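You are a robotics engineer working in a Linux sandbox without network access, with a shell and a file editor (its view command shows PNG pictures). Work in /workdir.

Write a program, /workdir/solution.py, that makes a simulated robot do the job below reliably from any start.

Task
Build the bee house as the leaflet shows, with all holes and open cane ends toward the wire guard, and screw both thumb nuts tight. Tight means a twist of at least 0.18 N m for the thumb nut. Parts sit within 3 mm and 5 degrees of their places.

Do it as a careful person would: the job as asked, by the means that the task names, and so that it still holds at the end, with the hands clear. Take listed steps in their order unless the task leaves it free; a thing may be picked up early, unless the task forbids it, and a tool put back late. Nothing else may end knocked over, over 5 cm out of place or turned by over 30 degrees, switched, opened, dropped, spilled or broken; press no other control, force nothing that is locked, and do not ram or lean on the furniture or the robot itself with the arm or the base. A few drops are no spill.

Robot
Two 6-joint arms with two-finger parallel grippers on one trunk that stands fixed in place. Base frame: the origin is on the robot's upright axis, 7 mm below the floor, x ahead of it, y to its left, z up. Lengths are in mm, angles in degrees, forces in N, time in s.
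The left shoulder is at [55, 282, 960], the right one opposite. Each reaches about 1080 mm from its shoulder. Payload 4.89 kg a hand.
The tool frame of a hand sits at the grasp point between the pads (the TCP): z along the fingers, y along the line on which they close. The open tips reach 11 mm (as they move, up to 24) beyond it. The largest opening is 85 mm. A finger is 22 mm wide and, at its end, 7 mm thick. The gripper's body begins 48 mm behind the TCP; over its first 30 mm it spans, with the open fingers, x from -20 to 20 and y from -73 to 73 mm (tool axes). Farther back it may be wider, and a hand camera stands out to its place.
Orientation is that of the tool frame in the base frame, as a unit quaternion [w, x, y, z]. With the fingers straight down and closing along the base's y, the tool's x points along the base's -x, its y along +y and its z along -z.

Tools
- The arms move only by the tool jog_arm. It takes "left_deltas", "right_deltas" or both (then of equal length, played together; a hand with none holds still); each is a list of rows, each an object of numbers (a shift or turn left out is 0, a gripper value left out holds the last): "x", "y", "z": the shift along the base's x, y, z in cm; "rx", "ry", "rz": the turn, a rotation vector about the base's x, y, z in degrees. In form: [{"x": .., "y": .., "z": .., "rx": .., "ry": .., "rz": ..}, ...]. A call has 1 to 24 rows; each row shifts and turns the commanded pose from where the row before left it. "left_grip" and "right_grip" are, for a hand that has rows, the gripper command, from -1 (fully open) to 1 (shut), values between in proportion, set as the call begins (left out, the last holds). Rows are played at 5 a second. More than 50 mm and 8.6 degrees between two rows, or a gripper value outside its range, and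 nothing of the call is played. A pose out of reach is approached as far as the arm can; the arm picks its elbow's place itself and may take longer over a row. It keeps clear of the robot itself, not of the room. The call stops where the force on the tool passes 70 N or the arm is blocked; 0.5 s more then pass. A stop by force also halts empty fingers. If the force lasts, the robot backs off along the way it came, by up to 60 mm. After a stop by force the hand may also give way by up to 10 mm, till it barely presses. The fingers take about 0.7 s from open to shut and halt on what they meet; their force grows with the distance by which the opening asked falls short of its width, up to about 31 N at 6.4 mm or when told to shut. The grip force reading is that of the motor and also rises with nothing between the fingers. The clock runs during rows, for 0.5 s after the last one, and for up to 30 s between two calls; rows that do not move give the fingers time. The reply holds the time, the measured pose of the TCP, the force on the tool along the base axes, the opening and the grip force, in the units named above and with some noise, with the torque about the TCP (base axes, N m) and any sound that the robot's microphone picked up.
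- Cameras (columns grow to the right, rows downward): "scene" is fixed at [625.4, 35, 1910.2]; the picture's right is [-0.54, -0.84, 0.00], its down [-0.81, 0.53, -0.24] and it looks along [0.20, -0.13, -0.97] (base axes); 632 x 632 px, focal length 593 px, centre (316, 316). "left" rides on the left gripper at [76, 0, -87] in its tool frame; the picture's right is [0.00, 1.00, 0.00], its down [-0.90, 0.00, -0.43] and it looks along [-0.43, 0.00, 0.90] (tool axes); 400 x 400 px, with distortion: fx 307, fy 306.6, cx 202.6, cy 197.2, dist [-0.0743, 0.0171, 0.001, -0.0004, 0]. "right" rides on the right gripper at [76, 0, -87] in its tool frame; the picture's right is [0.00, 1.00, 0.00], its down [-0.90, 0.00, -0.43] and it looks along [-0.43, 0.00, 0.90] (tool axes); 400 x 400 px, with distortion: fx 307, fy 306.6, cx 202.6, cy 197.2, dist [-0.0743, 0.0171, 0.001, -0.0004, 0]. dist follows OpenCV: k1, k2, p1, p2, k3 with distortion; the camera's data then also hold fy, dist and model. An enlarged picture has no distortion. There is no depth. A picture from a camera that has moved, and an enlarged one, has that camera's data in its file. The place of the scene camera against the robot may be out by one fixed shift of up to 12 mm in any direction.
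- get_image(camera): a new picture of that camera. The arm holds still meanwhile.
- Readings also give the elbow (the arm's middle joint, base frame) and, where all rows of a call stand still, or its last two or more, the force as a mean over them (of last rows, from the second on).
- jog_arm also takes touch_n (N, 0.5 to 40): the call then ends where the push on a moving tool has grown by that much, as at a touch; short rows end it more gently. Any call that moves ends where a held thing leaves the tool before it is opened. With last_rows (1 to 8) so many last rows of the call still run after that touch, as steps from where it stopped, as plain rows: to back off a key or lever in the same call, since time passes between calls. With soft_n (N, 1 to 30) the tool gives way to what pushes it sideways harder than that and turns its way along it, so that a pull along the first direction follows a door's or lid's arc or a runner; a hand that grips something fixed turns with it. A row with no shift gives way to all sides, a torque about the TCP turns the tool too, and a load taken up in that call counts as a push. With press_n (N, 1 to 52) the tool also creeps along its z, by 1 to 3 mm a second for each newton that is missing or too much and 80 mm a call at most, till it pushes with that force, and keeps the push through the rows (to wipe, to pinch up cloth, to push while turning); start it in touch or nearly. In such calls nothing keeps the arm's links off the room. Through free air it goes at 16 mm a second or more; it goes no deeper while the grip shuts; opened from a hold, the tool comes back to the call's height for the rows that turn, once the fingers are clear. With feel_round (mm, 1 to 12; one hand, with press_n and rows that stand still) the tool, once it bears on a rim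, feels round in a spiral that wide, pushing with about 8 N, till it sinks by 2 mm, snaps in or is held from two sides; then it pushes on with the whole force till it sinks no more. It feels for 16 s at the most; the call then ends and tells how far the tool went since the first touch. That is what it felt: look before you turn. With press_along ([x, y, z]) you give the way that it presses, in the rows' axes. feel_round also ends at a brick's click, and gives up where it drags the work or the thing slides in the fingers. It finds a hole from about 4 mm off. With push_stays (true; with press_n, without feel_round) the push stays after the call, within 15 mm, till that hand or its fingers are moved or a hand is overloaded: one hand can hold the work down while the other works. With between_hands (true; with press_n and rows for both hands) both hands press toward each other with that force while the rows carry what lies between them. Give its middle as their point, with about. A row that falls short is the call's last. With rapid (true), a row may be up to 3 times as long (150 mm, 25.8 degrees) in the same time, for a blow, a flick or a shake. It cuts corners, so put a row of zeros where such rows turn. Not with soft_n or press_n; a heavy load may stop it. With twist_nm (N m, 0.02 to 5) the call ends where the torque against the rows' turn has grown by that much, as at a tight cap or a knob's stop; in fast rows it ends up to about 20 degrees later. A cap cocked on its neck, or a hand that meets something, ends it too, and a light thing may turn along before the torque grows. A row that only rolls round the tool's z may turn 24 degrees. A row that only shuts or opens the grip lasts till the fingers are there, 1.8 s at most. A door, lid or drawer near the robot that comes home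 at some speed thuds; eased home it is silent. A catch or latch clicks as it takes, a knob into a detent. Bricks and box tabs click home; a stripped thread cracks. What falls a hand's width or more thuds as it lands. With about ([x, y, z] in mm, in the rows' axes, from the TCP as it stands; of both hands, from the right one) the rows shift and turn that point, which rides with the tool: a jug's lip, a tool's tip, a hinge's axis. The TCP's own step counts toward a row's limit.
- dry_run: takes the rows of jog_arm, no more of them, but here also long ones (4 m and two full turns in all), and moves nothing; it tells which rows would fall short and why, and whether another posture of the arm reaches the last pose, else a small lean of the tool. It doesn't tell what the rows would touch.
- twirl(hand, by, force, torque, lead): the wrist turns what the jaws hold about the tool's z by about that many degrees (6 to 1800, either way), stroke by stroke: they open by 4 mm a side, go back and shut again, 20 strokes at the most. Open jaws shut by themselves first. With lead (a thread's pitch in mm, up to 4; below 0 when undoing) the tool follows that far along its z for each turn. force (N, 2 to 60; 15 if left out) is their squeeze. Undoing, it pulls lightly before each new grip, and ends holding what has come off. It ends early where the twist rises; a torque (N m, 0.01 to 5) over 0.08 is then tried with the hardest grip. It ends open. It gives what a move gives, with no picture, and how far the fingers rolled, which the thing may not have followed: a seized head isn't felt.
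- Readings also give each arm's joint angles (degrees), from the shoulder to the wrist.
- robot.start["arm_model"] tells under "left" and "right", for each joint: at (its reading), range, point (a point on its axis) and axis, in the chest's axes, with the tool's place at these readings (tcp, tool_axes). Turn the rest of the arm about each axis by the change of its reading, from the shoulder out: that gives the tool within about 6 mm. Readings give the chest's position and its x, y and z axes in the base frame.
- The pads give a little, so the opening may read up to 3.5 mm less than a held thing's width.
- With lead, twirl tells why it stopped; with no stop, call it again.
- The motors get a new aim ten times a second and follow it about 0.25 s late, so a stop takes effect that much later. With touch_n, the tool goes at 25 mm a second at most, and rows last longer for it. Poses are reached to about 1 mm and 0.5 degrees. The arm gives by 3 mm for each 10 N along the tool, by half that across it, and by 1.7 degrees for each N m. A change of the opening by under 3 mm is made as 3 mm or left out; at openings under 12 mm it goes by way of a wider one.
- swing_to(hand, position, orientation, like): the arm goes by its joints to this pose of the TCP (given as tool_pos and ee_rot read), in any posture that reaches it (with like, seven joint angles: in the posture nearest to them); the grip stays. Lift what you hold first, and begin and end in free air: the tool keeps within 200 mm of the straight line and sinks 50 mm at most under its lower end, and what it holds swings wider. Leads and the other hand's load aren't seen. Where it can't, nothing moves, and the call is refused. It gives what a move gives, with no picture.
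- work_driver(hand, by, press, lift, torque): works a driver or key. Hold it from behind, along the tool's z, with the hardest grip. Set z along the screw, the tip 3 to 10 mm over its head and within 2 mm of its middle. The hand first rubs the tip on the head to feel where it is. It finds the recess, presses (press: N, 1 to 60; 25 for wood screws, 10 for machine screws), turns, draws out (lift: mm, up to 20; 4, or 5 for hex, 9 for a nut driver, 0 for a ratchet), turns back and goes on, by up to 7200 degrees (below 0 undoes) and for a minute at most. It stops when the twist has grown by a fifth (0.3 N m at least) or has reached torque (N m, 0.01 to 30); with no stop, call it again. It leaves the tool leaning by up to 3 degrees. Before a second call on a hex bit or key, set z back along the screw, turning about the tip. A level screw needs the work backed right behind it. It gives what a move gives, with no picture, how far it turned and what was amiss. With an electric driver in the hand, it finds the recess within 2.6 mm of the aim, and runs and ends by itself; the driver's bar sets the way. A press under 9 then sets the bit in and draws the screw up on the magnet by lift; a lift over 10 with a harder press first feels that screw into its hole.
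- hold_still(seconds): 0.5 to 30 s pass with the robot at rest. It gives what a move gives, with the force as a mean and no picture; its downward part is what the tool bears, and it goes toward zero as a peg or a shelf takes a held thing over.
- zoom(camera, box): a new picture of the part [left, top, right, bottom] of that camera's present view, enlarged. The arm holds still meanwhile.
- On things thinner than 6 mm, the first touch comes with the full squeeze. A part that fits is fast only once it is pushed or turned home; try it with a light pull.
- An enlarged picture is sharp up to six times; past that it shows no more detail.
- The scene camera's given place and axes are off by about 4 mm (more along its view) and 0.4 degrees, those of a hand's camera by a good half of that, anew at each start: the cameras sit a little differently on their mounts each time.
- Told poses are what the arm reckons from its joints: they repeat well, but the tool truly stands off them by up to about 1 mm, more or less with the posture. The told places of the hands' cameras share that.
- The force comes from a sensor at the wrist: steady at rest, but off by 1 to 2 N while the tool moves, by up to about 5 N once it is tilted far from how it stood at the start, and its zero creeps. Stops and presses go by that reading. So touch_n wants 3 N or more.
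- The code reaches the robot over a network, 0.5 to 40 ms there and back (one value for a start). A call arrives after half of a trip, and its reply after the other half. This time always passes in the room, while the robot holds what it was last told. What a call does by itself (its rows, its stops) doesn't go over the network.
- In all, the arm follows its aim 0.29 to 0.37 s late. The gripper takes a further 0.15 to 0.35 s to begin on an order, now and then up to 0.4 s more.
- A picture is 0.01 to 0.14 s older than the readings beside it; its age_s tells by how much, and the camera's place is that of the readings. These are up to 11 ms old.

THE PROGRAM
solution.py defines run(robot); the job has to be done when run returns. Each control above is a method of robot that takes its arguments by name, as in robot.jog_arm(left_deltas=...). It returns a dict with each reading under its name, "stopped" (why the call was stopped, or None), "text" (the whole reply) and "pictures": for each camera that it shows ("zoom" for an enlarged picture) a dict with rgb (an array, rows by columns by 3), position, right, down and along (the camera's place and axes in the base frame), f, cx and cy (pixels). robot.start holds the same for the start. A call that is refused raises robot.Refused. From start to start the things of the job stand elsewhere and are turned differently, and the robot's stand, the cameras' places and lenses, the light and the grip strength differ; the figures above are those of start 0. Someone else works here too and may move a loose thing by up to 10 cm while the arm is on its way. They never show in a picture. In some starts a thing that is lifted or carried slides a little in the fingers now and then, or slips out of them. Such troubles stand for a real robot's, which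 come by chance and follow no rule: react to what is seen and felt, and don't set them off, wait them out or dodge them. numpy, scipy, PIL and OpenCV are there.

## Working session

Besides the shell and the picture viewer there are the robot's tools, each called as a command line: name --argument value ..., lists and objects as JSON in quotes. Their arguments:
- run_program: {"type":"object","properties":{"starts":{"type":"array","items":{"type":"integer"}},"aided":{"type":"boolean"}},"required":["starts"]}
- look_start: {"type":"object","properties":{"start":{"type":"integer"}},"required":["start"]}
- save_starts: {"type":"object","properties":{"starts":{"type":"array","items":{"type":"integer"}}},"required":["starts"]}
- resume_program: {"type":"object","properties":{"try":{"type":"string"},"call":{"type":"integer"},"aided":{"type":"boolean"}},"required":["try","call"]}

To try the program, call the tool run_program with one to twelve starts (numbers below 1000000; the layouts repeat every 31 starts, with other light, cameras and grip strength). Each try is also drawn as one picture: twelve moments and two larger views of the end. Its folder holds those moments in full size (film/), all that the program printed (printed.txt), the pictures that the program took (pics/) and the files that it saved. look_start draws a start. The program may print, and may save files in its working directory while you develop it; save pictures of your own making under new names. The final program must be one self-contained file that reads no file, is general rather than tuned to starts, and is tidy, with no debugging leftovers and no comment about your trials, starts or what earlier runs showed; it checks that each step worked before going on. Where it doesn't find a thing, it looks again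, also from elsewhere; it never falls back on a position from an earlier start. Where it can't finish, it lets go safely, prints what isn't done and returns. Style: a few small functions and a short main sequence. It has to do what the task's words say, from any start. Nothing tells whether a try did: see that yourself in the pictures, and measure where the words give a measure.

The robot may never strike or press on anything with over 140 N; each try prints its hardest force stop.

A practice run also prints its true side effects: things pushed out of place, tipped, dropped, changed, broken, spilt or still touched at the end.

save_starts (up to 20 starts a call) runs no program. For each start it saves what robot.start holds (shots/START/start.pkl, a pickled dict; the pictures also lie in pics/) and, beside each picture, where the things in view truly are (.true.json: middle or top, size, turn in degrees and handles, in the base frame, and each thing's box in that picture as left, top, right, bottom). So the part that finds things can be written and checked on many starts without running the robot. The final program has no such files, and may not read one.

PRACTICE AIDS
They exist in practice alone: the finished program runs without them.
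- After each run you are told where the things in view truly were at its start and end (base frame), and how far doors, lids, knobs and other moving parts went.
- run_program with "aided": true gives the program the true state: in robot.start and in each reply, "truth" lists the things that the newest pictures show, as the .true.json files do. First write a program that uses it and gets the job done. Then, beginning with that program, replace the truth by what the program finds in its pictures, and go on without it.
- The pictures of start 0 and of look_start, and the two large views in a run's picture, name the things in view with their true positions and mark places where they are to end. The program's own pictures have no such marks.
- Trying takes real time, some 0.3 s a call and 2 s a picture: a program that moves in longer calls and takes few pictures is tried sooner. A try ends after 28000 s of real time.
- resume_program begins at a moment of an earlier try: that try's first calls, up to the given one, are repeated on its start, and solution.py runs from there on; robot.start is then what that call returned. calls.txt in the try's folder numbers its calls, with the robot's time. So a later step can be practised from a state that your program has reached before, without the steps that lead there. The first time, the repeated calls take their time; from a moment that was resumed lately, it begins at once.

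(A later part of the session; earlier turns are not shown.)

```bash
cd /workdir && cat src/55_survey.py src/60_plan.py
```

```text
# -------------------------------------------------------------------------------------- survey

def overviews(bench, place=None):
    """More and more pictures of the table: round a place, of all of it, then from the hands."""
    for points in [None] if place is None else [np.array([place, [*place[:2], bench.table]]), None]:
        bench.park()
        yield bench.look(bench.scene, points, 190)
    posts = grid((540, 740), range(-600, 601, 240), [bench.table + 350])
    for post in posts if place is None else posts[np.argsort(norm(posts + [130, 0, 0] - place, axis=1))]:
        arm = min(bench.arms, key=lambda arm: norm(post - arm.shoulder))
        bench.park(arm)
        bench.travel(arm, arm.drawn_in(shift(*post) @ DOWN), 85)
        yield bench.look(arm.camera)


def either_way(bench, views, things, spread):
    """Search for the things as they stand and as their double; keep the better and return its merit."""
    def rated(merit):
        return merit * (spread is not ANYHOW or bench.supports(first)), first.T

    first, found = things[0], []
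    for T in first.T @ first.doubles:
        put(things, T)
        found.append(rated(search_freely(views, things) if spread is ANYHOW else search_near(views, things, spread)))
    found += [rated(refined(views, things, T @ double, spread)[0]) for _, T in found for double in first.doubles[1:]]
    note('either', np.array([m for m, _ in found]))
    return keep_best(things, found)


def inspect(bench, thing, arms, spread=ON_TABLE, least=FOUND):
    """Measure a roughly known thing from near by.  Returns the views, or none if it isn't there."""
    lot, depth = bench.lot(thing), thing.T[:3, 1]
    slant, margin = 0.6 if thing.kind == "block" else 0.4, 50 if spread is ANYHOW else 35
    weight = 8 * (1 - abs(depth[2])) * (thing.kind in ("tray", "block", "cane", "panel") or thing is bench.stand)
    try:
        views = [bench.view_from_hand(lot, arms, lambda sight: -3 * sight[2] - weight * abs(abs(sight @ depth) - slant), margin)]
        if spread is ANYHOW:
            first = unit(thing.middle - views[0].T[:3, 3])
            views.append(bench.view_from_hand(lot, [views[0].camera.arm], lambda sight: -12 * abs(sight @ first - 0.75), margin))
    except Trouble:
        return []
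    for view in views:
        view.ignore([other for other in bench.obstacles(*lot) if spread is ANYHOW])
    merit = either_way(bench, views, lot, spread)
    note('inspect', thing.name, views[0].camera.name, round(merit, 2), step_between(shift(z=bench.table), thing.T), bench.supports(thing))
    return views if merit > least else []


def sightings(bench, thing, view, yaw):
    """The poses in which the view may show the thing, the likeliest first."""
    lot, loose = bench.lot(thing), thing in bench.parts
    view.ignore(bench.obstacles(*lot))
    found = [(search_table(view, lot, turn(z=yaw) @ rest, bench.table, stacked) - 0.05 * stacked, thing.T)
             for stacked in {False, loose} for rest in thing.rests]
    note('FIND', thing.name, view.camera.name, *[f"{m:.2f} {step_between(shift(z=bench.table), T).round().astype(int)}" for m, T in found])
    return [T for merit, T in sorted(found, key=lambda guess: -guess[0])[:3] if merit > FOUND / 2]


def find(bench, thing):
    """Find a thing that is not where it should be, however it lies."""
    lot, last = bench.lot(thing), thing.T
    spread = ANYHOW if thing in bench.parts else ON_TABLE
    for count, view in enumerate(overviews(bench, thing.middle if thing.middle[2] > bench.table else None)):
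        for T in sightings(bench, thing, view, bearing(last[:3, 0])):
            put(lot, T)
            if inspect(bench, thing, bench.arms, spread, max(FOUND, SURE - 0.06 * count)):
                return
        put(lot, NOWHERE)
    put(lot, last)
    raise Trouble(f"the {thing.name} can't be found")


def locate(bench, thing):
    """Measure a thing anew, wherever it is."""
    before, least = thing.T, SURE if thing in bench.parts else FOUND
    if not (bench.supports(thing) and inspect(bench, thing, bench.arms, least=least)):
        put(bench.lot(thing), before)
        find(bench, thing)


def find_table_edge(bench):
    """Find the line in front of all the things at which the table's colour ends.  Returns a pose under it."""
    def colours(points):
        pixels = view.pixels(points * [1, 1, 0] + bench.table * UP)[0].astype("f4")
        return np.log(10 + cv2.remap(view.image, pixels, None, cv2.INTER_LINEAR, borderMode=cv2.BORDER_REPLICATE))

    view, ways = next(overviews(bench)), [turn(z=yaw) for yaw in np.arange(-22, 22, 0.25)]
    lines = np.array([way @ shift((bench.area.corners @ way[:3, 0]).min() - gap) for way in ways for gap in range(-5, 145)])
    points = lines[:, None, :3, 3] + np.arange(-400, 401, 20)[:, None] * lines[:, None, :3, 1]
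    outside, inside = (colours(points + 3 * side * lines[:, None, :3, 0]) for side in SIDES)
    grey = np.median(colours(bench.area.wire[None]), axis=1)
    merits = np.median(norm(outside - inside, axis=2) - 1.5 * norm(inside - grey, axis=2), axis=1)
    note('edge', merits.max(), step_between(np.eye(4), lines[merits.argmax()]), merits.argmax() % 150, merits.reshape(-1, 150).max(0)[abs(np.arange(150) - merits.argmax() % 150) > 9].max())
    if merits.max() < 0.15:
        raise Trouble("the table's edge can't be found")
    return lines[merits.argmax()]


def fill_holders(bench):
    """Assume canes in the rack and panels in the stand, to search for each lot as a whole."""
    for cane, nest in zip(bench.of_kind("cane"), (-3, -1, 1, 3, -4, -2, 0, 2, 4)):
        cane.holder, cane.T = bench.rack, shift(RACK_PITCH * nest, 0, 6 + cane.shape.high[2])
    for panel, side in zip(bench.of_kind("panel"), SIDES):
        panel.holder, panel.T = bench.stand, shift(0, 22 * side, 6)


def sort_canes(bench, views):
    """Find in which nest of the rack each cane lies, and which way round.  Returns those not there."""
    nests, canes, shifts = set(range(-4, 5)), bench.of_kind("cane"), grid(range(-4, 5), range(-10, 11)) @ bench.rack.T[:3, :3].T
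    for cane in canes:
        cane.T = NOWHERE
    for cane in canes:
        poses = [bench.rack.T @ shift(RACK_PITCH * nest, 0, 6 + cane.shape.high[2]) @ way for nest in nests for way in cane.doubles]
        best_guess(views, [cane], guesses(views, [cane], poses, shifts, 1.5), ON_TABLE / 4, FINE)
        merit = best_guess(views, [cane], guesses(views, [cane], cane.T @ cane.doubles, shifts, 1.5), ON_TABLE / 4, FINE)
        note(cane.name, round(merit, 2), step_between(np.eye(4), inv(bench.rack.T) @ cane.T))
        if merit > FOUND:
            nests.discard(round((inv(bench.rack.T) @ cane.T)[0, 3] / RACK_PITCH))
        else:
            cane.holder, cane.T = None, NOWHERE
    refined(views, [bench.rack], bench.rack.T, ON_TABLE, COARSE)
    return [cane for cane in canes if not cane.holder]


def calibrate_on_pads(arm):
    """Find where the hand's camera sits from how it sees its own finger pads."""
    pairs, shifts = [], grid(*[range(-10, 11)] * 3)
    for width in (20, 50, 85):
        arm.grip(width)
        pads = body(pad_shape(arm.width), arm.T)
        pairs.append((View(arm.camera.picture(corners_of([pads]), 9), arm.camera, []), pads))
    score = sum(edge_score(view, placed_edges(pads.T, Sight(view, pads).edges), shifts, 1.5) for view, pads in pairs)
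    arm.camera.T = arm.camera.T @ shift(*-shifts[score.argmax()] @ pairs[0][0].T[:3, :3])
    fit(pairs, [([arm.camera], None, np.repeat([1, 0.1], 3))], (0.7, 0.5, 0.4))
    return pairs


def calibrate_hand(bench, arm):
    """Find how the hand's camera is mounted.  Returns the table's height as this hand sees it."""
    for thing in sorted(bench.of_kind("tray", "roof", "floor"), key=lambda thing: norm(thing.middle - arm.shoulder)):
        bench.view_from_hand([thing], [arm], lambda sight: 0, 60)
        pairs = calibrate_on_pads(arm)
        if views := inspect(bench, thing, [arm], AT_ANY_HEIGHT):
            views += [bench.view_from_hand([thing], [arm], lambda sight: 3 * min(0.5, side * sight[1]), 12) for side in SIDES]
            freedoms = [([arm.camera], None, np.repeat([1, 0.3], 3)), ([thing], shift(*thing.middle), AT_ANY_HEIGHT)]
            fit(pairs + [(view, thing) for view in views], freedoms, CLOSE)
            note('mount', arm.name, step_between(np.eye(4), arm.camera.T), [round(merit_of([view], [thing]), 2) for view in views], thing.T[2, 3])
            if all(Sight(view, thing).hits().mean() > 0.65 for view in views):
                return thing.T[2, 3]
    raise Trouble(f"the {arm.name} hand's camera could not be calibrated")


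def calibrate_scene(bench):
    """Find how the scene camera is mounted from the things that the hands have measured."""
    view, things, true = next(overviews(bench)), bench.of_kind("floor", "roof", "tray", "block"), bench.floor.T
    search_near([view], things, np.repeat([10, 0.5], 3))
    bench.scene.T = inv(view.told) @ true @ inv(bench.floor.T) @ view.T
    put(things, true)
    fit(product([view], things), [([bench.scene], None, np.repeat([10, 0.5], 3))], COARSE)
    search_near([view], [bench.leaflet])
    note('scene', step_between(np.eye(4), bench.scene.T), merit_of([view], things))


def spot_all(bench, things):
    """Find roughly where the things stand, from as many overviews as that takes."""
    missing = list(things)
    for view in overviews(bench):
        for thing in list(missing):
            merit = search_table(view, bench.lot(thing), thing.rests[0], bench.table)
            note('coarse', view.camera.name, thing.name, round(merit, 2))
            if merit > FOUND:
                view.ignore(bench.lot(thing))
                missing.remove(thing)
            else:
                put(bench.lot(thing), NOWHERE)
        if not missing:
            return
    raise Trouble(f"the {missing[0].name} can't be found")


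def survey(bench):
    """Draw the arms back, find everything from above and measure it from the hands."""
    for arm in bench.arms:
        over_home = shift(z=max(0, arm.T[2, 3] - arm.home[2, 3])) @ arm.home
        arm.move(line(arm.aim, over_home) + line(over_home, arm.home))
    fill_holders(bench)
    things = [*bench.of_kind("roof", "floor"), bench.rack, *bench.of_kind("tray"), bench.stand, *bench.of_kind("block", "nut")]
    spot_all(bench, [bench.leaflet, *things])
    bench.table = np.mean([calibrate_hand(bench, arm) for arm in bench.arms])
    for thing in (bench.leaflet, *things):
        put(bench.lot(thing), shift(z=bench.table - thing.T[2, 3]) @ thing.T)
    seen = {thing: inspect(bench, thing, bench.arms) for thing in sorted(things, key=lambda thing: thing.T[1, 3])}
    lost = [thing for thing in things if not seen[thing]]
    for thing in lost:
        put(bench.lot(thing), NOWHERE)
    for thing in lost:
        find(bench, thing)
    calibrate_scene(bench)
    for cane in sort_canes(bench, seen[bench.rack] or inspect(bench, bench.rack, bench.arms)):
        find(bench, cane)
    bench.mark_area()


# ------------------------------------------------------------------------------------ planning

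PICK_RISE, HOVER = 45.0, 14.0  # how far a part is lifted from its rest, and held over the house
PANEL_DROP, OVERHANG, NUT_STROKE, RELAY_COST = 15.0, 31.0, 72.0, 10.0


class Grasp:
    """A tool pose G in a part's frame, the part's width there and how awkward the hold is."""

    def __init__(self, G, width, cost=0.0):
        self.G, self.width, self.opening, self.cost = G, width, max(13, width + 4), cost


def grasp_at(tips, facing, lean, width, cost):
    """The grasp with the fingers' lowest corners beside tips, leaning about the line they close on."""
    corner = 11 * np.sin(np.radians(lean))
    G = shift(*tips) @ turn(z=facing) @ DOWN @ shift(corner, 0, -abs(corner)) @ turn(y=lean) @ shift(z=-tip_of(width))
    return Grasp(G, width, cost + (lean / 25) ** 2)


def pinches(part):
    """Where the finger tips may go: (place, bearing of the pads' faces, width, cost)."""
    top = part.shape.high[2]
    if part.kind == "tray":
        return [((s * ROD_X, y, max(10, top - 22)), 90, 22, abs(y) / 30) for s in SIDES for y in range(-36, 37, 12)]
    if part.kind == "block":
        return [((0, y, 11), 90, 52, abs(y) / 25) for y in range(-30, 31, 10)]
    if part.kind == "cane":
        return [((0, y, -0.75 * top), 90, 2 * top, abs(y) / 25) for y in range(-27, 28, 9)]
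    if part.kind == "panel":
        return [((x, 0, top - 18), 0, 9, abs(x) / 20) for x in range(-50, 51, 25)]
    if part.kind == "roof":
        return [((x, 0, 29.5), 0, 30, (x / 22) ** 2) for x in range(-45, 46, 15)]
    if part.kind == "nut":
        return [((0, 0, 3.5), facing, 27.7, 0) for facing in range(0, 180, 15)]
    return [((x, s * 69.2, FLOOR_TOP - 6), 0, 11.6, abs(x) / 80) for s in SIDES for x in range(-70, 71, 35)]


def tipping_grasps(part, rest, other):
    """Slanting grasps in which a quarter turn of the hand takes a small part from one rest to the other."""
    half, downs = (part.shape.high - part.shape.low) / 2, -rest[2, :3] - other[2, :3]
    closing = np.cross(rest[2, :3], other[2, :3])
    tips, width = part.shape.middle + downs * np.minimum(30 - half, half - 9), 2 * half @ abs(closing)
    return [Grasp(pointing(tips, tips + downs, side * closing) @ turn(y=lean) @ shift(z=-tip_of(width)), width, 4)
            for side in SIDES for lean in (-10, 0, 10) if 1 < width < 70]


@lru_cache(None)
def grasps_of(part):
    grasps = [grasp_at(tips, facing + flip, lean, width, cost)
              for (tips, facing, width, cost), flip, lean in product(pinches(part), (0, 180), range(-48, 49, 12))]
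    itself = body(part.shape, np.eye(4))
    return [g for g in grasps if part.kind == "floor" or gap_between(body(hand_shape(round(g.opening)), g.G), itself, 1) >= 1]


def entry_height(part):
    """How far above its seat a part is clear of what it has to go over or between."""
    if part.kind in ("tray", "roof", "nut"):
        return ROD_TOP - part.seat[2, 3]
    return {"block": 36, "cane": 24, "panel": 112}[part.kind]


@lru_cache(None)
def seat_grasps(bench, part):
    """The grasps that leave the fingers room in the house, each with its cost there."""
    house = [body(other.shape, other.seat) for other in bench.parts[:bench.parts.index(part)]]
    rods, seat, costs = body(bench.floor.shape, np.eye(4)), shift(z=PANEL_DROP * (part.kind == "panel")) @ part.seat, {}
    for grasp in grasps_of(part):
        hand = body(hand_shape(round(grasp.opening)), seat @ grasp.G)
        to_rods = gap_between(rods, hand, 8)
        if to_rods > 3 and clearance([hand], house, 0.2) >= 0.2:
            costs[grasp] = (8 - to_rods) / 3
    return costs


def cheapest(costs):
    """The indices of the finite costs, from the lowest up."""
    return np.argsort(costs)[:np.isfinite(costs).sum()]


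def strain(arm, poses, rise):
    """The cost of taking tool poses and rising from them; infinite where the arm can't."""
    spare = np.minimum(arm.spare_reach(poses), arm.spare_reach(shift(z=rise) @ poses))
    return np.where(spare > 0, 12 / (6 + abs(spare)) + (arm.spin_of(poses) / 160) ** 2, np.inf)


def seat_strain(arm, part, grasp, floors):
    """The cost of seating a part with a grasp, for poses of the floor."""
    return strain(arm, floors @ (part.seat @ grasp.G), entry_height(part) + HOVER)


def turning_strain(arm, nut, grasp, floors):
    """The cost of screwing a nut down with a grasp, for poses of the floor."""
    return np.max([seat_strain(arm, nut, Grasp(turn(z=s * NUT_STROKE / 2) @ grasp.G, 0), floors) for s in (-1, 0, 1)], axis=0)


def holds(bench, thing, grasps):
    """The ways to take hold of a thing where it rests, as {(arm, grasp): (cost, tool pose)}."""
    obstacles, found = bench.obstacles(thing), {}
    poses = thing.T @ np.array(thing.twins) @ np.array([grasp.G for grasp in grasps])[:, None]
    for arm in bench.arms:
        for grasp, options, costs in zip(grasps, poses, strain(arm, poses, PICK_RISE)):
            for k in cheapest(costs):
                T = options[k]
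                rooms = (bench.room(arm, short_of(T, gap), grasp.opening, obstacles, far=1.2) for gap in (0, 22, PICK_RISE))
                if ((room := next(rooms)) > 0.2 and min(rooms) > 0.2
                        and (not is_level(T) or bench.route(arm, arm.home, short_of(T, 2 * PICK_RISE), 85, obstacles))):
                    found[arm, grasp] = costs[k] + grasp.cost + 3 * (1.2 - room), T
                    break
    return found


def direct_way(bench, part):
    """The best way to take the part or its like straight to its seat: (like, arm, grasp, tool pose)."""
    ways, in_house = [], seat_grasps(bench, part)
    for like in bench.parts[bench.parts.index(part):]:
        if like is part or like.name == part.name and like.holder is part.holder is bench.rack:
            ways += [(cost + in_house[grasp] + seat_strain(arm, part, grasp, bench.floor.T), like, arm, grasp, T)
                     for (arm, grasp), (cost, T) in holds(bench, like, in_house).items()]
    for cost, like, arm, grasp, T in sorted(ways, key=lambda way: way[0]):
        seated = bench.floor.T @ part.seat @ grasp.G
        ends = shift(z=PICK_RISE) @ T, shift(z=entry_height(part) + HOVER) @ seated
        if (cost < np.inf and bench.room(arm, seated, grasp.opening, bench.obstacles(like, *bench.house), far=8) >= 8
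                and clearance(arm.bodies(seated)[1:], bench.house, 1) >= 1
                and bench.route(arm, *ends, grasp.width, bench.obstacles(like), (part, grasp.G))):
            note('direct', part.name, arm.name, round(cost, 1), step_between(DOWN, grasp.G))
            return like, arm, grasp, T
    return None


def free_spots(bench, thing, poses, margin):
    """Those poses at which the thing is on the table and clear of everything else."""
    obstacles = bench.obstacles(*bench.lot(thing))
    return np.array([bench.area.distance(placed(T, thing.shape.corners) * [1, 1, 0]).max() < 0.1
                     and clearance([body(thing.shape, T)], obstacles, margin) >= margin for T in poses], bool)


def relay_way(bench, part, rest, legs):
    """Where the part can be put down at rest by a hold of the first leg, and taken by one of the second.

    A leg is {(arm, grasp): (cost, tool pose)}.  Returns (arm, grasp, spot), or None."""
    places, obstacles = grid(np.arange(500, 1100, 30), np.arange(-720, 721, 30), [bench.table]), bench.obstacles(part)
    spots = np.array([shift(*place) @ turn(z=47 * k + yaw) @ rest for k, place in enumerate(places) for yaw in (0, 90, 180, 270)])
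    spots = spots[free_spots(bench, part, spots, 12)]
    costs = [np.reshape([cost + strain(arm, spots @ grasp.G, PICK_RISE) for (arm, grasp), (cost, *_) in leg.items()],
                        (len(leg), len(spots))) for leg in legs]
    totals = sum(leg.min(0, initial=np.inf) for leg in costs)
    for k in cheapest(totals):
        chosen = [list(leg)[leg_costs[:, k].argmin()] for leg, leg_costs in zip(legs, costs)]
        if all(bench.room(arm, shift(z=14) @ spots[k] @ grasp.G, grasp.opening, obstacles, far=10) >= 10 for arm, grasp in chosen):
            arm, grasp = chosen[0]
            ends = shift(z=PICK_RISE) @ [legs[0][arm, grasp][1], spots[k] @ grasp.G]
            if bench.route(arm, *ends, grasp.width, obstacles, (part, grasp.G)):
                note('relay', part.name, [arm.name for arm, _ in chosen], round(totals[k], 1), step_between(np.eye(4), spots[k]))
                return arm, grasp, spots[k]
    return None


def rest_of(part):
    """The rest that is nearest to how the part lies now."""
    return min(part.rests, key=lambda rest: norm((part.T @ part.twins - rest)[:, 2, :3], axis=1).min())


def relays(bench, part):
    """The relays that bring a part nearer to being seated, the most useful first: (rest, first holds, next holds)."""
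    upright, lying = part.rests[0], rest_of(part)
    seating = {(arm, grasp): [grasp.cost + cost + seat_strain(arm, part, grasp, bench.floor.T)]
               for arm in bench.arms for grasp, cost in seat_grasps(bench, part).items()}
    yield upright, holds(bench, part, grasps_of(part) + tipping_grasps(part, lying, upright)), seating
    for rest in part.rests[1:]:
        if (first := tipping_grasps(part, lying, rest)) and (second := tipping_grasps(part, rest, upright)):
            yield rest, holds(bench, part, first), {hold: [0] for hold in product(bench.arms, second)}


def building_costs(bench, floors):
    """For poses of the floor, what it costs to bring all the parts there."""
    total = 0
    for part in bench.parts:
        pickups, effort = holds(bench, part, seat_grasps(bench, part)), turning_strain if part.kind == "nut" else seat_strain
        total += np.min([cost + pickups.get((arm, grasp), [RELAY_COST + grasp.cost])[0] + effort(arm, part, grasp, floors)
                         for arm in bench.arms for grasp, cost in seat_grasps(bench, part).items()], axis=0)
    return total


def sliding_way(bench, thing, steps, costs, ways):
    """The cheapest of the steps by which one of the holds can slide the thing: (index, arm, grasp)."""
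    others = bench.obstacles(*bench.lot(thing))
    least = min(5, clearance([thing], others, 7) - 2)
    for k in cheapest(costs):
        path = [moved(thing.T, part * steps[k]) for part in np.linspace(1, 0.1, 10)]
        if not steps[k].any():
            return k, None, None
        if all(clearance([body(thing.shape, T)], others, 5) >= least for T in path):
            ends = {hold: path @ (inv(thing.T) @ T) for hold, (_, T) in ways.items()}
            totals = {hold: ways[hold][0] + strain(hold[0], end, PICK_RISE).max() for hold, end in ends.items()}
            for arm, grasp in sorted(totals, key=totals.get):
                poses = ends[arm, grasp]
                if (totals[arm, grasp] < np.inf and abs(np.diff(arm.spin_of(poses))).max() < 90
                        and all(bench.room(arm, T, grasp.opening, others, far=2) >= 2 for T in poses)):
                    return k, arm, grasp
    raise Trouble(f"there is no way to bring the {thing.name} within reach")


def floor_way(bench):
    """Where the floor is best built on: (its step, its pose with the front chosen, arm, grasp, tool pose)."""
    floor, ways = bench.floor, holds(bench, bench.floor, grasps_of(bench.floor))
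    steps = np.array(list(product(range(-88, 12, 11), range(-88, 89, 22), [0], [0], [0], np.arange(-84, 85, 12).repeat(2))), float)
    poses = np.array([moved(floor.T, step) @ turn(z=180 * k) for k, step in enumerate(steps)])
    usable = free_spots(bench, floor, poses, 5) | ~steps.any(1)
    steps, poses = steps[usable], poses[usable]
    size = np.maximum(norm(steps[:, :2], axis=1) / 45, abs(steps[:, 5]) / 25)
    costs = building_costs(bench, poses) + 3 * size + 12 * (size > 0) + 40 * (size > 1)
    k, arm, grasp = sliding_way(bench, floor, steps, costs, ways)
    note('floor', steps[k], costs[k])
    return steps[k], poses[k], arm, grasp, arm and ways[arm, grasp][1]


def hook_way(bench, roof):
    """How open fingers behind its ridge can pull the roof within reach: (its step, arm, grasp, tool pose)."""
    arm = min(bench.arms, key=lambda arm: norm(roof.middle - arm.shoulder))
    far = np.sign((roof.middle - arm.shoulder) @ roof.T[:3, 1])
    hooks = [grasp_at((0, 34 * far, 29), facing, lean, 60, 0) for facing in (90, 270) for lean in range(-42, 43, 6)]
    ways = {(arm, hook): (hook.cost + strain(arm, roof.T @ hook.G, PICK_RISE), roof.T @ hook.G) for hook in hooks
            if bench.room(arm, roof.T @ hook.G, hook.opening, bench.obstacles(), far=0.5) >= 0.5}
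    pulls = np.arange(10, 200, 5.0)
    steps = np.outer(pulls, np.r_[-far * roof.T[:3, 1], 0, 0, 0])
    poses = np.array([moved(roof.T, step) for step in steps])
    costs = np.min([grasp.cost + strain(arm, poses @ grasp.G, PICK_RISE) for grasp in grasps_of(roof)], axis=0) + pulls / 50
    k, arm, hook = sliding_way(bench, roof, steps, np.where(free_spots(bench, roof, poses, 5), costs, np.inf), ways)
    note('hook', pulls[k], costs[k], step_between(DOWN, hook.G))
    return steps[k], arm, hook, ways[arm, hook][1]


def press_grasps(part):
    """Holds in which the finger tips bear on top of a part, however it lies."""
    column = part.middle + np.outer(range(-20, 50), UP)
    top = max(column[part.shape.distance(placed(inv(part.T), column)) < 1], key=lambda point: point[2], default=part.middle)
    width = 70 if part.kind in ("panel", "tray") else 0
    grasps = [grasp_at(top, facing, lean, width, 0) for facing in range(0, 360, 30) for lean in range(-48, 49, 16)]
    return [Grasp(inv(part.T) @ g.G, width - 4, g.cost) for g in grasps
            if gap_between(body(hand_shape(width), shift(z=4) @ g.G), part, 1) >= 1]


def overhangs(bench, panel):
    """The steps that leave the top of a flat panel over the table's edge where a hand can take it, and their costs."""
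    steps, costs, others = [], [], bench.obstacles(panel)
    hands = [(arm, grasp) for arm in bench.arms for grasp in grasps_of(panel) if grasp.cost < 2.5]
    for y in range(-500, 501, 25):
        T = bench.edge @ shift(PANEL_TOP - OVERHANG, y, bench.table) @ turn(z=-90) @ panel.rests[1]
        easy = sum(strain(arm, T @ grasp.G, PICK_RISE) < np.inf and bench.room(arm, T @ grasp.G, 40, others, far=8) >= 8
                   for arm, grasp in hands)
        if easy and clearance([body(panel.shape, T)], others, 15) >= 15:
            found = [step_between(panel.T, T @ twin) * [1, 1, 0, 0, 0, 1] for twin in panel.twins if (panel.T @ twin)[2, 1] > 0]
            steps, costs = steps + found, costs + [20 / easy] * len(found)
    return np.reshape(steps, (-1, 6)), np.array(costs)


def dragging_way(bench, part):
    """How fingers that bear on a part can drag it to a better place: (its step, arm, grasp, tool pose)."""
    def size(steps):
        return norm(steps * [1, 1, 0, 0, 0, 2], axis=-1) / 100

    yaws = range(-150, 151, 30) if part.kind == "panel" else [0]
    steps = np.array(list(product(range(-300, 151, 30), range(-360, 361, 30), [0], [0], [0], yaws)), float)
    steps = steps[free_spots(bench, part, [moved(part.T, step) for step in steps], 15) & (size(steps) > 0.4)]
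    if part.kind == "panel":
        goals, costs = overhangs(bench, part)
        left = steps[:, None] - goals
        left[..., 5] = wrapped(left[..., 5])
        steps, costs = np.r_[goals, steps], np.r_[costs, (5 + costs + 3 * size(left)).min(1, initial=np.inf)]
    else:
        costs = np.min([abs(norm((part.middle - arm.shoulder + steps[:, :3])[:, :2], axis=1) - 720) for arm in bench.arms], axis=0) / 30
    ways = holds(bench, part, press_grasps(part))
    k, arm, grasp = sliding_way(bench, part, steps, costs + size(steps), ways)
    note('drag', part.name, arm.name, steps[k], costs[k])
    return steps[k], arm, grasp, ways[arm, grasp][1]


def turning_way(bench, nut):
    """The best hold for screwing a nut down: (arm, grasp)."""
    costs = {(arm, grasp): grasp.cost + turning_strain(arm, nut, grasp, bench.floor.T)
             for arm in bench.arms for grasp in seat_grasps(bench, nut)}
    for arm, grasp in sorted(costs, key=costs.get):
        poses = np.array([bench.floor.T @ nut.seat @ turn(z=s * NUT_STROKE) @ grasp.G for s in np.linspace(-0.5, 0.5, 7)])
        if (arm.spare_reach(poses) > 0).all() and all(bench.room(arm, T, 40, bench.obstacles(nut), far=1) >= 1 for T in poses):
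            note('turning', arm.name, costs[arm, grasp], step_between(DOWN, grasp.G))
            return arm, grasp
    raise Trouble("the thumb nut is out of reach")
```

```bash
cd /workdir && cat src/70_skills.py src/80_main.py; cat dev/build.sh
```

```text
# -------------------------------------------------------------------------------------- skills

AT_REST = np.array([3, 3, 0.5, 0.1, 0.1, 2])
WIDE = ("tray", "roof")  # once in the hand, these hide the house
FILLERS = ("block", "cane")
THREAD = 6.6  # how far over its seat a nut meets the thread
TIGHT = 0.21  # N m, with room to spare over the 0.18 asked for
NUDGES = [(0, 0, 0), (0, 0, 0), (0, 1.1, 0), (0, -1.1, 0), (0, 0, 0.7), (0, 0, -0.7), (1.2, 0, 0), (-1.2, 0, 0),
          (0, 2.1, 0), (0, -2.1, 0)]  # x, y and turn by which a seat is felt for, one after the other


def recheck(views, part, firm, loose, poses, shifts):
    """Fit a part firmly where it should be, or loosely elsewhere if that is clearly better.  Returns the merit."""
    merit, T = refined(views, [part], part.T, firm, CLOSE)
    other = best_guess(views, [part], guesses(views, [part], poses, shifts, 2.5), loose, FINE) if merit < 0.85 else 0
    note('recheck', part.name, round(merit, 2), round(other, 2), step_between(np.eye(4), inv(T) @ part.T))
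    if other < merit + 0.12:
        part.T = T
    return max(merit, other)


def confirm(views, things):
    """Correct the pose of things at rest by the views."""
    before = things[0].T
    merit, _ = refined(views, things, before, AT_REST)
    note('confirm', things[0].name, round(merit, 2), step_between(before, things[0].T))
    if merit < FOUND:
        put(things, before)
        raise Trouble(f"the {things[0].name} is not where it was")


def reach_for(bench, thing, arm, grasp, T):
    """Look at the thing once more from just above the tool pose, then bring the fingers down beside it."""
    G, obstacles = inv(thing.T) @ T, bench.obstacles(thing)
    grasp.cost += 1  # another attempt will sooner try another hold
    opening = next((w for w in grasp.opening + np.array([10, 6, 3]) if thing.kind not in ("floor", "tray")
                    and bench.room(arm, T, w, obstacles, far=1) >= 1), grasp.opening)
    bench.park(arm)
    bench.travel(arm, short_of(T, PICK_RISE), opening)
    confirm([bench.look(arm.camera, corners_of([thing]))], bench.lot(thing))
    arm.settle(short_of(thing.T @ G, 24))
    if arm.lower(24, way=(T - short_of(T, 1))[:3, 3]) > 2:
        raise Trouble(f"the fingers met something at the {thing.name}")


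def pinch(arm, thing, grasp):
    arm.grip(0)
    note('gripped', arm.width, arm.force, arm.torque)
    if not -4 < arm.width - grasp.width < 2:
        raise Trouble(f"the fingers missed the {thing.name}")


def pick(bench, part, arm, grasp, T):
    part.T = T @ inv(grasp.G)
    reach_for(bench, part, arm, grasp, T)
    pinch(arm, part, grasp)
    error = step_between(np.eye(4), inv(part.T @ grasp.G) @ arm.T) * [1, 0, 1, 0, 1, 0]  # the jaws have centred the part
    arm.held, arm.grasp, part.holder, part.source = part, grasp.G @ moved(np.eye(4), error), None, part.T
    arm.rise(PICK_RISE)


def set_down(bench, arm, spot):
    bench.travel(arm, arm.drawn_in(shift(z=PICK_RISE) @ spot @ arm.grasp))
    arm.settle(shift(z=30) @ spot @ arm.grasp)
    arm.lower(33, 4)
    arm.let_go(arm.width + 14, PICK_RISE)


def slide(bench, thing, arm, step):
    """Slide a thing over the table with the fingers that are at it, and see where it ends."""
    path = line(thing.T, moved(thing.T, step), 6)
    arm.move([T @ inv(thing.T) @ arm.T for T in path])
    put(bench.lot(thing), path[-1])
    arm.let_go(0, PICK_RISE)
    locate(bench, thing)


def drag(bench, part):
    """Drag a part under the finger tips.  They go in small circles meanwhile, so that it turns with them."""
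    if part.kind == "panel":
        bench.edge = find_table_edge(bench)
    step, arm, grasp, T = dragging_way(bench, part)
    reach_for(bench, part, arm, grasp, T)
    count = 8 * int(1 + max(norm(step[:2]) / 60, abs(step[5]) / 12))
    radius = 8 * (step[5] != 0)
    path = [shift(*(radius * (UPRIGHT - turn(z=45 * k))[:2, 0])) @ moved(part.T, step * k / count) for k in range(1, count + 1)]
    G = inv(part.T) @ arm.aim
    arm.rub([T @ G for T in path])
    part.T = moved(part.T, step_between(part.T, arm.T @ inv(G)) * [1, 1, 0, 0, 0, 1])
    locate(bench, part)


def place_floor(bench, floor):
    """Choose the house's front, and slide the floor if some seat is out of reach otherwise."""
    step, pose, arm, grasp, T = floor_way(bench)
    floor.T = moved(pose, -step)
    if arm:
        reach_for(bench, floor, arm, grasp, T)
        pinch(arm, floor, grasp)
        slide(bench, floor, arm, step)


def bring_near(bench, part):
    """Move a part that no hand can take straight to its seat."""
    for rest, *legs in relays(bench, part):
        if legs[0] and (relay := relay_way(bench, part, rest, legs)):
            arm, grasp, spot = relay
            pick(bench, part, arm, grasp, legs[0][arm, grasp][1])
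            return set_down(bench, arm, spot)
    if part.kind == "roof":
        step, arm, hook, T = hook_way(bench, part)
        reach_for(bench, part, arm, hook, T)
        slide(bench, part, arm, step)
    else:
        drag(bench, part)


def fetch(bench, part):
    """Pick up the part in a hold with which it can be seated.  Returns the arm."""
    for _ in range(5):
        if way := direct_way(bench, part):
            like, arm, grasp, T = way
            like.T, part.T = part.T, like.T
            if part.kind in WIDE:
                bench.park(arm)
                bench.travel(arm, shift(z=entry_height(part) + HOVER) @ seat_of(bench, part) @ grasp.G, 85)
                confirm([bench.look(arm.camera, corners_of(bench.house))], bench.house)
            pick(bench, part, arm, grasp, T)
            return arm
        bring_near(bench, part)
    raise Trouble(f"the {part.name} stays out of reach")


def side_view(bench, arm):
    """The other hand's view of a held panel, which the holding hand sees only edge on."""
    panel, other = arm.held, next(other for other in bench.arms if other is not arm)
    view = bench.view_from_hand([panel, *bench.house], [other], lambda sight: 9 * min(0.75, abs(sight @ panel.T[:3, 1])), 15)
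    bench.park()
    view.camera = copy(view.camera)
    fit(product([view], bench.house), [([view.camera], None, np.repeat([2, 0.1], 3))], COARSE)
    return view


def measure_in_hand(bench, arm):
    """See how the part sits in the fingers.  Returns the hand's view."""
    part, across = arm.held, abs(arm.grasp[:3, 1])
    view = bench.look(arm.camera, corners_of([part]))
    drift = 0.15 if part.kind == "cane" else 3
    firm = np.r_[0.15 + 0.4 * (1 - across), 0.3, 0.3, 0.3]
    loose = np.r_[0.15 + [drift, drift, 3] * (1 - across), 0.3 + 4 * across]
    poses = [arm.T @ shift(z=15) @ turn(y=swing) @ shift(z=-15) @ inv(arm.grasp) for swing in range(-40, 41, 2)]
    shifts = grid(drift * np.linspace(-2.5, 2.5, 15), [0], range(-26, 9)) @ np.array([unit(np.cross(arm.T[:3, 1], UP)), 0 * UP, UP])
    merit = recheck([side_view(bench, arm) if part.kind == "panel" else view], part, firm, loose, poses, shifts)
    arm.grasp = inv(part.T) @ arm.T
    if merit < FOUND:
        raise Trouble(f"the {part.name} does not sit right in the fingers")
    return view


def seat_of(bench, part):
    """Where the part belongs; a filler goes by its tray, and a nut by the roof."""
    bases = [base for base in bench.parts[:bench.parts.index(part)] if base.kind in WIDE and part.kind in (*FILLERS, "nut")]
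    return (bases[-1].T @ inv(bases[-1].seat) if bases else bench.floor.T) @ part.seat


def lower_in(bench, arm, seat):
    """Lower the held part straight onto its seat.  Returns whether it got there."""
    part = arm.held
    entry, rest = entry_height(part) + 4, THREAD * (part.kind == "nut")
    arm.settle(shift(z=entry) @ seat @ arm.grasp)
    if arm.lower(entry - rest + 2, 7) > 4:
        return False
    if part.kind in FILLERS:  # an end that catches on something swings up in the fingers
        measure_in_hand(bench, arm)
        note('level?', round(np.degrees(part.T[2, 1]), 1))
        return abs(part.T[2, 1]) < 0.05
    return True


def tip_in(bench, arm, seat):
    """Dip one corner of the held panel into its slot and slide it to the end; let go, the rest follows."""
    def pose(side, height):
        return seat @ shift(side * (PANEL_END - 7), 0, height) @ turn(y=5 * side) @ shift(-side * PANEL_END) @ arm.grasp

    def ease(side):
        room = bench.room(arm, pose(side, 7), arm.width, bench.obstacles(*bench.house))
        inside = bench.room(arm, pose(side, 7), 13, bench.house, far=2)
        return min(room, 10 * inside, arm.spare_reach(pose(side, entry))) - side * arm.grasp[0, 3] / 50

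    entry = entry_height(arm.held) + 6
    side = max(SIDES, key=ease)
    arm.move(line(arm.aim, pose(side, entry), 20))
    if arm.lower(entry - 18, 7) > 2:
        return False
    arm.settle(pose(side, 18))
    unloaded = arm.torque
    arm.lower(11, 7)
    note('dipped', side, arm.torque - unloaded)
    if norm(arm.torque - unloaded) > 0.13:
        return False
    arm.jog(line(arm.aim, shift(*10.5 * side * seat[:3, 0]) @ arm.aim, 2))
    note('slid', arm.torque - unloaded, arm.force)
    return True


def insert(bench, arm):
    """Bring the held part over its seat and put it in by feel."""
    part = arm.held
    over = shift(z=entry_height(part) + HOVER + 15)
    bench.travel(arm, arm.drawn_in(over @ seat_of(bench, part) @ arm.grasp))
    for x, y, yaw in NUDGES:
        view = measure_in_hand(bench, arm)
        if part.kind not in WIDE:
            confirm([view, bench.look(arm.camera, corners_of(bench.house))], bench.house)
        seat = seat_of(bench, part) @ shift(x, y) @ turn(z=yaw)
        T = shift(z=PANEL_DROP * (part.kind == "panel")) @ seat @ arm.grasp
        if arm.spare_reach(shift(z=entry_height(part)) @ T) < -5 or bench.room(arm, T, arm.width, bench.obstacles(), far=0.1) < -1.5:
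            raise Trouble(f"the {part.name} has shifted too far in the fingers")
        if (tip_in if part.kind == "panel" else lower_in)(bench, arm, seat):
            return
        note('BLOCKED', part.name, x, y, yaw, step_between(seat_of(bench, part), part.T))
        arm.rise((over @ seat @ arm.grasp)[2, 3] - arm.T[2, 3])
    raise Trouble(f"the {part.name} does not go into its place")


def feel_top(bench, arm, panel):
    """Take the height of the panel under the hand by touching it with shut fingers."""
    def tips():
        return corners_of(arm.bodies()[:1])[:, 2].min()

    arm.grip(0)
    arm.lower(tips() - panel.T[2, 3] - PANEL_TOP + 5)
    panel.T = shift(z=tips() - PANEL_TOP - panel.T[2, 3]) @ panel.T
    arm.rise(PICK_RISE)


def look_at_seat(bench, arm, part):
    """See how the part under the hand has come to rest; a filler might be shifted, tilted or the wrong way round."""
    views = [bench.look(arm.camera, corners_of(things)) for things in ([part], bench.house)]
    poses = [part.T @ shift(z=0.8 * abs(tilt)) @ turn(x=tilt) @ way for tilt in (-5.4, 0, 5.4) for way in part.doubles]
    if part.kind != "roof":
        refined(views, bench.house + [part], bench.floor.T, AT_REST)
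    if part.kind not in FILLERS:
        refined(views, [part], part.T, AT_REST / 6, CLOSE)
    elif recheck(views[:1], part, AT_REST / 6, AT_REST, poses, np.outer(np.arange(-9, 10), part.T[:3, 1])) < FOUND:
        raise Trouble(f"the {part.name} is not seen in its place")


def is_seated(bench, part):
    error = min((step_between(part.seat, inv(bench.floor.T) @ T) for T in part.T @ part.twins), key=norm)
    if part.kind == "nut":
        error = np.r_[error[:2] / 2, error[2] - np.clip(error[2], 0, THREAD), error[3:5] / 2, 0]
    note('seated?', part.name, error)
    return norm(error[:3]) < (3.8 if part.kind == "panel" else 2.5) and norm(error[3:]) < 3.5


def install(bench, part):
    """Put a part in its place, unless it is there already."""
    if not is_seated(bench, part):
        arm = fetch(bench, part)
        insert(bench, arm)
        arm.let_go(max(13, arm.width + 5), max(PICK_RISE, entry_height(part) * (part.kind == "tray")))
        part.T = shift(z=THREAD * (part.kind == "nut")) @ seat_of(bench, part)
        (feel_top if part.kind == "panel" else look_at_seat)(bench, arm, part)
        if not is_seated(bench, part):
            raise Trouble(f"the {part.name} does not sit right")
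    part.holder = bench.floor


def stroke(arm, nut, grasp):
    """Turn the nut by one swing of the hand, and follow it down.  Returns whether it stood against the full twist."""
    def twist():
        return (arm.torque + np.cross(arm.T[:3, 3] - nut.T[:3, 3], arm.force) / 1000)[2]

    def swing():
        return bearing((inv(nut.T) @ arm.aim @ inv(grasp.G))[:3, 0])

    def arc(end):
        return [nut.T @ turn(z=yaw) @ grasp.G for yaw in np.linspace(swing(), end, 2 + int(abs(end - swing()) / 6))[1:]]

    arm.move(arc(NUT_STROKE / 2))
    pinch(arm, nut, grasp)
    if stopped := arm.jog(arc(-NUT_STROKE / 2), twist_nm=TIGHT + 0.05):
        note('stopped', round(swing()), round(twist(), 2))
        arm.jog(arc(max(swing() - 16, -NUT_STROKE / 2)))  # a stop lets the hand spring back
    loaded, load = twist(), arm.force
    arm.grip(grasp.width + 10)
    note('stroke', round(swing()), round(loaded - twist(), 2), load - arm.force, nut.T[:3, 3])
    nut.T = shift(*0.05 * (load - arm.force)[:2], (swing() - NUT_STROKE / 2) / 360) @ nut.T
    return loaded - twist() > (0.4 * TIGHT if stopped else TIGHT)


def tighten(bench, nut):
    """Screw a nut down its rod till it has stood against the full twist three times."""
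    if norm(step_between(seat_of(bench, nut), nut.T)[:3]) > 15:  # it has come off
        install(bench, nut)
    arm, grasp = turning_way(bench, nut)
    nut.T, nut.holder = shift(*nut.T[:3, 3]) @ turn(z=bearing(bench.floor.T[:3, 0])), bench.floor
    reach_for(bench, nut, arm, grasp, nut.T @ grasp.G)
    tight = 0
    for _ in range(50):
        stood = stroke(arm, nut, grasp)
        gap = nut.T[2, 3] - seat_of(bench, nut)[2, 3]
        nut.T = shift(z=max(0, -gap)) @ nut.T
        tight += stood and gap < 1.5
        if tight == 3:
            return arm.rise(PICK_RISE)
    raise Trouble("the thumb nut does not get tight")


# ------------------------------------------------------------------------------------- the job

def empty_hands(bench):
    """Put down what a hand holds, and lift the hands off whatever they are at."""
    for arm in bench.arms:
        if arm.held:
            relay = relay_way(bench, arm.held, rest_of(arm.held), [{(arm, Grasp(arm.grasp, arm.width)): (0, arm.T)}])
            set_down(bench, arm, relay[2] if relay else arm.held.source)
        elif not arm.at_home:
            arm.let_go(0, PICK_RISE)


def recover(bench, thing):
    """Free the hands and find out anew where the house, the thing and its holder are."""
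    empty_hands(bench)
    holder, thing.holder = thing.holder, None
    for other in {bench.floor, holder or bench.floor}:
        locate(bench, other)
    if thing in bench.parts:
        locate(bench, thing)


def persist(bench, step, thing):
    """Do a step, and start it over where it goes wrong."""
    for attempt in range(6):
        try:
            if attempt:
                recover(bench, thing)
            return step(bench, thing)
        except Trouble as trouble:
            print(f"At the {thing.name}: {trouble}.")
            note('TROUBLE', thing.name, trouble, thing.middle)
    raise Trouble(f"every attempt at the {thing.name} failed")


def run(robot):
    bench = Bench(robot)
    nuts = bench.of_kind("nut")
    steps = [(place_floor, bench.floor), *product([install], bench.parts), *product([tighten], 2 * nuts)]
    try:
        survey(bench)
        while steps:
            persist(bench, *steps[0])
            steps.pop(0)
        bench.park()
        print("The bee house is built and both thumb nuts are tight.")
    except (Trouble, robot.Refused) as trouble:
        print(f"Stopping, as {trouble}. Not done:", ", ".join(f"{step.__name__} {thing.name}" for step, thing in steps))
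        with suppress(Trouble, robot.Refused):
            empty_hands(bench)
            bench.park()
#!/bin/bash
# build.sh final | dev [probe.py]
cd /workdir
if [ "$1" = final ]; then cat src/*.py | grep -v '^\s*note(' > solution.py; else cat src/*.py dev/state.py $2 dev/wrap.py > solution.py; fi
python -m py_compile solution.py && wc -l solution.py
```

```bash
cd /workdir && cat dev/lib.py dev/mkresume.py dev/state.py dev/wrap.py; ls tmp | head -100; ls runs | tail -14
```

```text
import sys,glob,pickle,time; sys.path.insert(0,'/workdir/dev')
exec(compile(''.join(open(f).read() for f in sorted(glob.glob('/workdir/src/*.py'))),'/workdir/tmp/all.py','exec'))
open('/workdir/tmp/all.py','w').write(''.join(open(f).read() for f in sorted(glob.glob('/workdir/src/*.py'))))
from tr import truth; from mont import load
from show import grid as tiles, last
np.set_printoptions(suppress=True,precision=2,linewidth=200)
def overlay(view,things,size=800):
    k=size/view.size[0]; im=cv2.resize(view.image,(size,size),interpolation=cv2.INTER_CUBIC).clip(0,255).astype('u1')
    for t in things:
        if t.T is None: continue
        s=Sight(view,t)
        if len(s.edges)<3: continue
        s.match(.8)
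        for q,h in zip(view.pixels(placed(t.T,s.edges[:,:3]))[0],s.hits()): cv2.circle(im,tuple((((q+.5)*k-.5)*16).astype(int)),20,(0,255,255) if h else (255,0,255),-1,cv2.LINE_AA,4)
    return im
def note(*a): print(*a)
def rundir(tag):
    if tag=='-': return last()
    return sorted(glob.glob(f'/workdir/runs/{tag}'.replace(':','_start')) or glob.glob(f'/workdir/runs/{tag}_*') or glob.glob(f'/workdir/runs/*_{tag}'))[-1]
def records(tag):
    out=[]
    with open(rundir(tag)+'/rec.pkl','rb') as f:
        while True:
            try: out.append(pickle.load(f))
            except EOFError: return out
def decoded(r): return dict(r,pictures={c:dict(p,rgb=cv2.imdecode(p['rgb'],1)) for c,p in r['pictures'].items()})
class End(BaseException): pass
class Replay:
    class Refused(Exception): pass
    def __init__(s,tag,stop=None):
        s.L=records(tag); s.start=decoded(s.L[0][2]); s.i=0; s.stop=stop or len(s.L)-1
    def __getattr__(s,n):
        def call(**k):
            if s.i>=s.stop: raise End
            s.i+=1
            if s.L[s.i][0]!=n: print('diverged at',s.i,n,s.L[s.i][0]); raise End
            return decoded(s.L[s.i][2])
        return call
def all_views(tag,only=None):
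    r=Replay(tag); b=Bench(r); out=[]; TR=[]
    for i,(n,k,rep) in enumerate(r.L):
        for x in rep.get('truth') or []:
            if not any(y['name']==x['name'] and y['centre']==x['centre'] for y in TR): TR.append(x)
        if 'left_tool_pos' in rep:
            for a in b.arms: a.read(rep)
        if n=='zoom' and (only is None or i in only):
            cam={'scene':b.scene,'left':b.arms[0].camera,'right':b.arms[1].camera}[k['camera']]
            v=View(decoded(rep)['pictures']['zoom'],cam,b.things+[x for a in b.arms for x in a.bodies()]); v.i=i
            if cam.arm: v.tool,v.w=cam.arm.T,cam.arm.width
            out.append(v)
    return b,out,TR
def vec(T): return np.r_[T[:3,3],turn_of(T)]
def layout(s):
    class R: start=load(s)
    b=Bench(R); TR=truth(s); used=[]
    for t in b.things: t.T=None
    for t in b.things:
        for x in TR:
            if t.name.split()[-1] in x['name'] and abs(x['size'][2]-(t.shape.high-t.shape.low)[2])<1.6 and x not in used:
                used.append(x); t.T=shift(*x['centre'])@turn(z=x['yaw'])@shift(*-t.shape.middle); break
    C=pickle.load(open(f'/workdir/tmp/coarse{s}.pkl','rb')); D=dict(C)
    off=np.median([t.T[:3,3]-D[t.name][:3,3] for t in b.of_kind('tray','floor') if D[t.name] is not None and t.T is not None],0); b.table=740+off[2]
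    for t in b.things:
        for i,(n,T) in enumerate(C):
            if n==t.name and T is not None and t.T is None: t.T=shift(*off)@T; C[i]=(n,None); break
    b.leaflet.T=b.leaflet.T@turn(z=90)
    cs=[c for c in b.of_kind('cane') if c.T is not None]
    if len(cs)==9: b.rack.T=shift(*np.mean([c.T[:2,3] for c in cs],0),b.table)@turn(z=bearing(cs[0].T[:3,0]))
    g,p=b.of_kind('panel')
    if p.T is not None:
        k=np.sign((b.stand.T[:3,3]-p.T[:3,3])@p.T[:3,1]) if b.stand.T is not None else -1
        g.T=p.T@shift(y=44*k); b.stand.T=p.T@shift(0,22*k,-6)
    for c in cs: c.holder=b.rack
    g.holder=p.holder=b.stand
    for a in b.arms: a.T=a.aim=a.home
    keep=b.things; b.things=[t for t in keep if t.T is not None]; b.mark_area(); b.things=keep
    for t in b.things: t.T=np.eye(4) if t.T is None else t.T
    return b
exec(open('/workdir/dev/state.py').read())
def states(tag):
    out={}
    with open(rundir(tag)+'/states.pkl','rb') as f:
        while True:
            try: i,s=pickle.load(f); out[i]=s
            except EOFError: return out
records=lru_cache(4)(records); states=lru_cache(4)(states)
@lru_cache(4)
def bench_of(tag): return Bench(Replay(tag))
def moment(tag,*calls):
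    b=bench_of(tag); _restore(b,states(tag)[calls[-1]]); L=records(tag); vs=[]
    for i in calls:
        cam={'scene':b.scene,'left':b.arms[0].camera,'right':b.arms[1].camera}[L[i][1]['camera']]
        vs.append(View(decoded(L[i][2])['pictures']['zoom'],cam,b.things+[x for a in b.arms for x in a.bodies()]))
    return b,cam.arm,vs
def restate(tag):
    ns={}; src=open(rundir(tag)+'/solution.py').read().split('# ---- development recorder')[0]; exec(src,ns); ns['note']=lambda *a:None
    r=Replay(tag); look=ns['Bench'].look; f=open(rundir(tag)+'/states.pkl','wb')
    def looked(b,*a,**k):
        v=look(b,*a,**k); pickle.dump((r.i,_dump(b)),f); f.flush(); return v
    ns['Bench'].look=looked
    try: ns['run'](r)
    except (End,Exception) as e: print('ended',r.i,repr(e))
restore=_restore
# mkresume.py TAG CALL body.py -> builds solution.py that restores the last state before CALL and runs body's probe(bench)
from lib import *
import base64,os
tag,call=sys.argv[1],int(sys.argv[2]); S=states(tag); k=max(i for i in S if i<=call); L=records(tag)
st=decoded(L[0][2]); st={a:b for a,b in st.items() if a not in('truth','text')}; st['pictures']={c:dict(p,rgb=[0]*len(p['rgb'])) for c,p in st['pictures'].items()}
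blob=base64.b64encode(pickle.dumps((S[k],st))).decode()
open('/workdir/tmp/probe.py','w').write(f'''
import base64, pickle
_S,_start=pickle.loads(base64.b64decode("{blob}"))
def resumed(robot):
    now=robot.start; robot.start=_start; b=Bench(robot); _restore(b,_S)
    for a in b.arms:
        if a.held and (now[a.name+'_grip_width']<3 or now[a.name+'_grasp_force']<3): a.held=None
        a.read(now); a.aim=a.T
    return b
'''+open(sys.argv[3]).read()+'\ndef run(robot): probe(resumed(robot))\n')
os.system('/workdir/dev/build.sh dev tmp/probe.py'); print('state',k)

def _dump(b):
    ix = lambda t: None if t is None else b.things.index(t)
    return dict(things=[(t.T, ix(t.holder)) for t in b.things], table=b.table, edge=b.edge, area=b.area and b.area.corners[:, :2],
                cams=[(c.T, c.cast, c.fixing, dict(c.lens, rgb=[0] * len(c.lens['rgb']))) for c in [b.scene] + [a.camera for a in b.arms]],
                arms=[(a.T, a.aim, a.width, ix(a.held), a.grasp) for a in b.arms])
def _restore(b, s):
    th = lambda i: None if i is None else b.things[i]
    for t, (T, h) in zip(b.things, s['things']): t.T, t.holder = T, th(h)
    b.table, b.edge = s["table"], s.get("edge", b.edge)
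    if s['area'] is not None: b.area = Shape([prism(s['area'][ConvexHull(s['area']).vertices], 2, -9, 9)])
    for c, v in zip([b.scene] + [a.camera for a in b.arms], s['cams']): c.T, c.cast, c.fixing, c.lens = v
    for a, v in zip(b.arms, s['arms']): a.T, a.aim, a.width, a.held, a.grasp = *v[:3], th(v[3]), v[4]


# ---- development recorder
import pickle, traceback, builtins, time as _time
_out = []
def note(*a):
    if not _out: _out.append(open('out.txt', 'w'))
    np.set_printoptions(suppress=True, precision=2, linewidth=200)
    builtins.print('[%d %.0fs]' % (len(_Rec.log), _Rec.now), *a, file=_out[0], flush=True)
class _Rec:
    log, now = [], 0
    def __init__(s, robot):
        s._r, s.start, s.Refused = robot, robot.start, robot.Refused
        s._f = open('rec.pkl', 'wb'); s._put('start', {}, robot.start); _Rec.log = []
    def _put(s, n, k, r):
        r = dict(r); r['pictures'] = {c: dict(p, rgb=cv2.imencode('.png', p['rgb'])[1]) for c, p in (r.get('pictures') or {}).items()}
        pickle.dump((n, k, r), s._f); s._f.flush(); _Rec.log.append(n); _Rec.now = r.get('time', _Rec.now)
    def __getattr__(s, n):
        def call(**k):
            r = getattr(s._r, n)(**k); s._put(n, k, r); return r
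        return call
_look, _states = Bench.look, []
def _looked(b, *a, **k):
    v = _look(b, *a, **k)
    if not _states: _states.append(open('states.pkl', 'wb'))
    pickle.dump((len(_Rec.log), _dump(b)), _states[0]); _states[0].flush()
    return v
Bench.look = _looked
_run = run
def run(robot):
    t, c = _time.time(), _time.process_time(); _out.clear(); _states.clear()
    try: _run(_Rec(robot))
    except Exception: note(traceback.format_exc()); print(traceback.format_exc()[-250:])
    print('real %.0f s, cpu %.0f s, calls %d' % (_time.time() - t, _time.process_time() - c, len(_Rec.log)))
a.png
all.py
b.png
body.py
c.py
cal.py
cal31.pkl
cal32.pkl
cal33.pkl
cal34.pkl
cal35.pkl
cal36.pkl
cal37.pkl
cal38.pkl
cal39.pkl
cal40.pkl
cal41.pkl
cal42.pkl
co0.png
co1.png
co10.png
co11.png
co12.png
co13.png
co14.png
co15.png
co16.png
co17.png
co18.png
co19.png
co2.png
co20.png
co21.png
co22.png
co23.png
co24.png
co25.png
co26.png
co27.png
co28.png
co29.png
co3.png
co30.png
co31.png
co4.png
co5.png
co6.png
co7.png
co8.png
co9.png
coarse0.pkl
coarse0.png
coarse1.pkl
coarse1.png
coarse10.pkl
coarse10.png
coarse11.pkl
coarse11.png
coarse12.pkl
coarse12.png
coarse13.pkl
coarse13.png
coarse14.pkl
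coarse14.png
coarse15.pkl
coarse15.png
coarse16.pkl
coarse16.png
coarse17.pkl
coarse17.png
coarse18.pkl
coarse18.png
coarse19.pkl
coarse19.png
coarse2.pkl
coarse2.png
coarse20.pkl
coarse20.png
coarse21.pkl
coarse21.png
coarse22.pkl
coarse22.png
coarse23.pkl
coarse23.png
coarse24.pkl
coarse24.png
coarse25.pkl
coarse25.png
coarse26.pkl
coarse26.png
coarse27.pkl
coarse27.png
coarse28.pkl
coarse28.png
coarse29.pkl
coarse29.png
coarse3.pkl
coarse3.png
coarse30.pkl
coarse30.png
026_start210
026_start211
027_start212
027_start213
027_start214
027_start215
027_start216
027_start217
027_start218
027_start219
027_start220
027_start221
027_start222
027_start223
```

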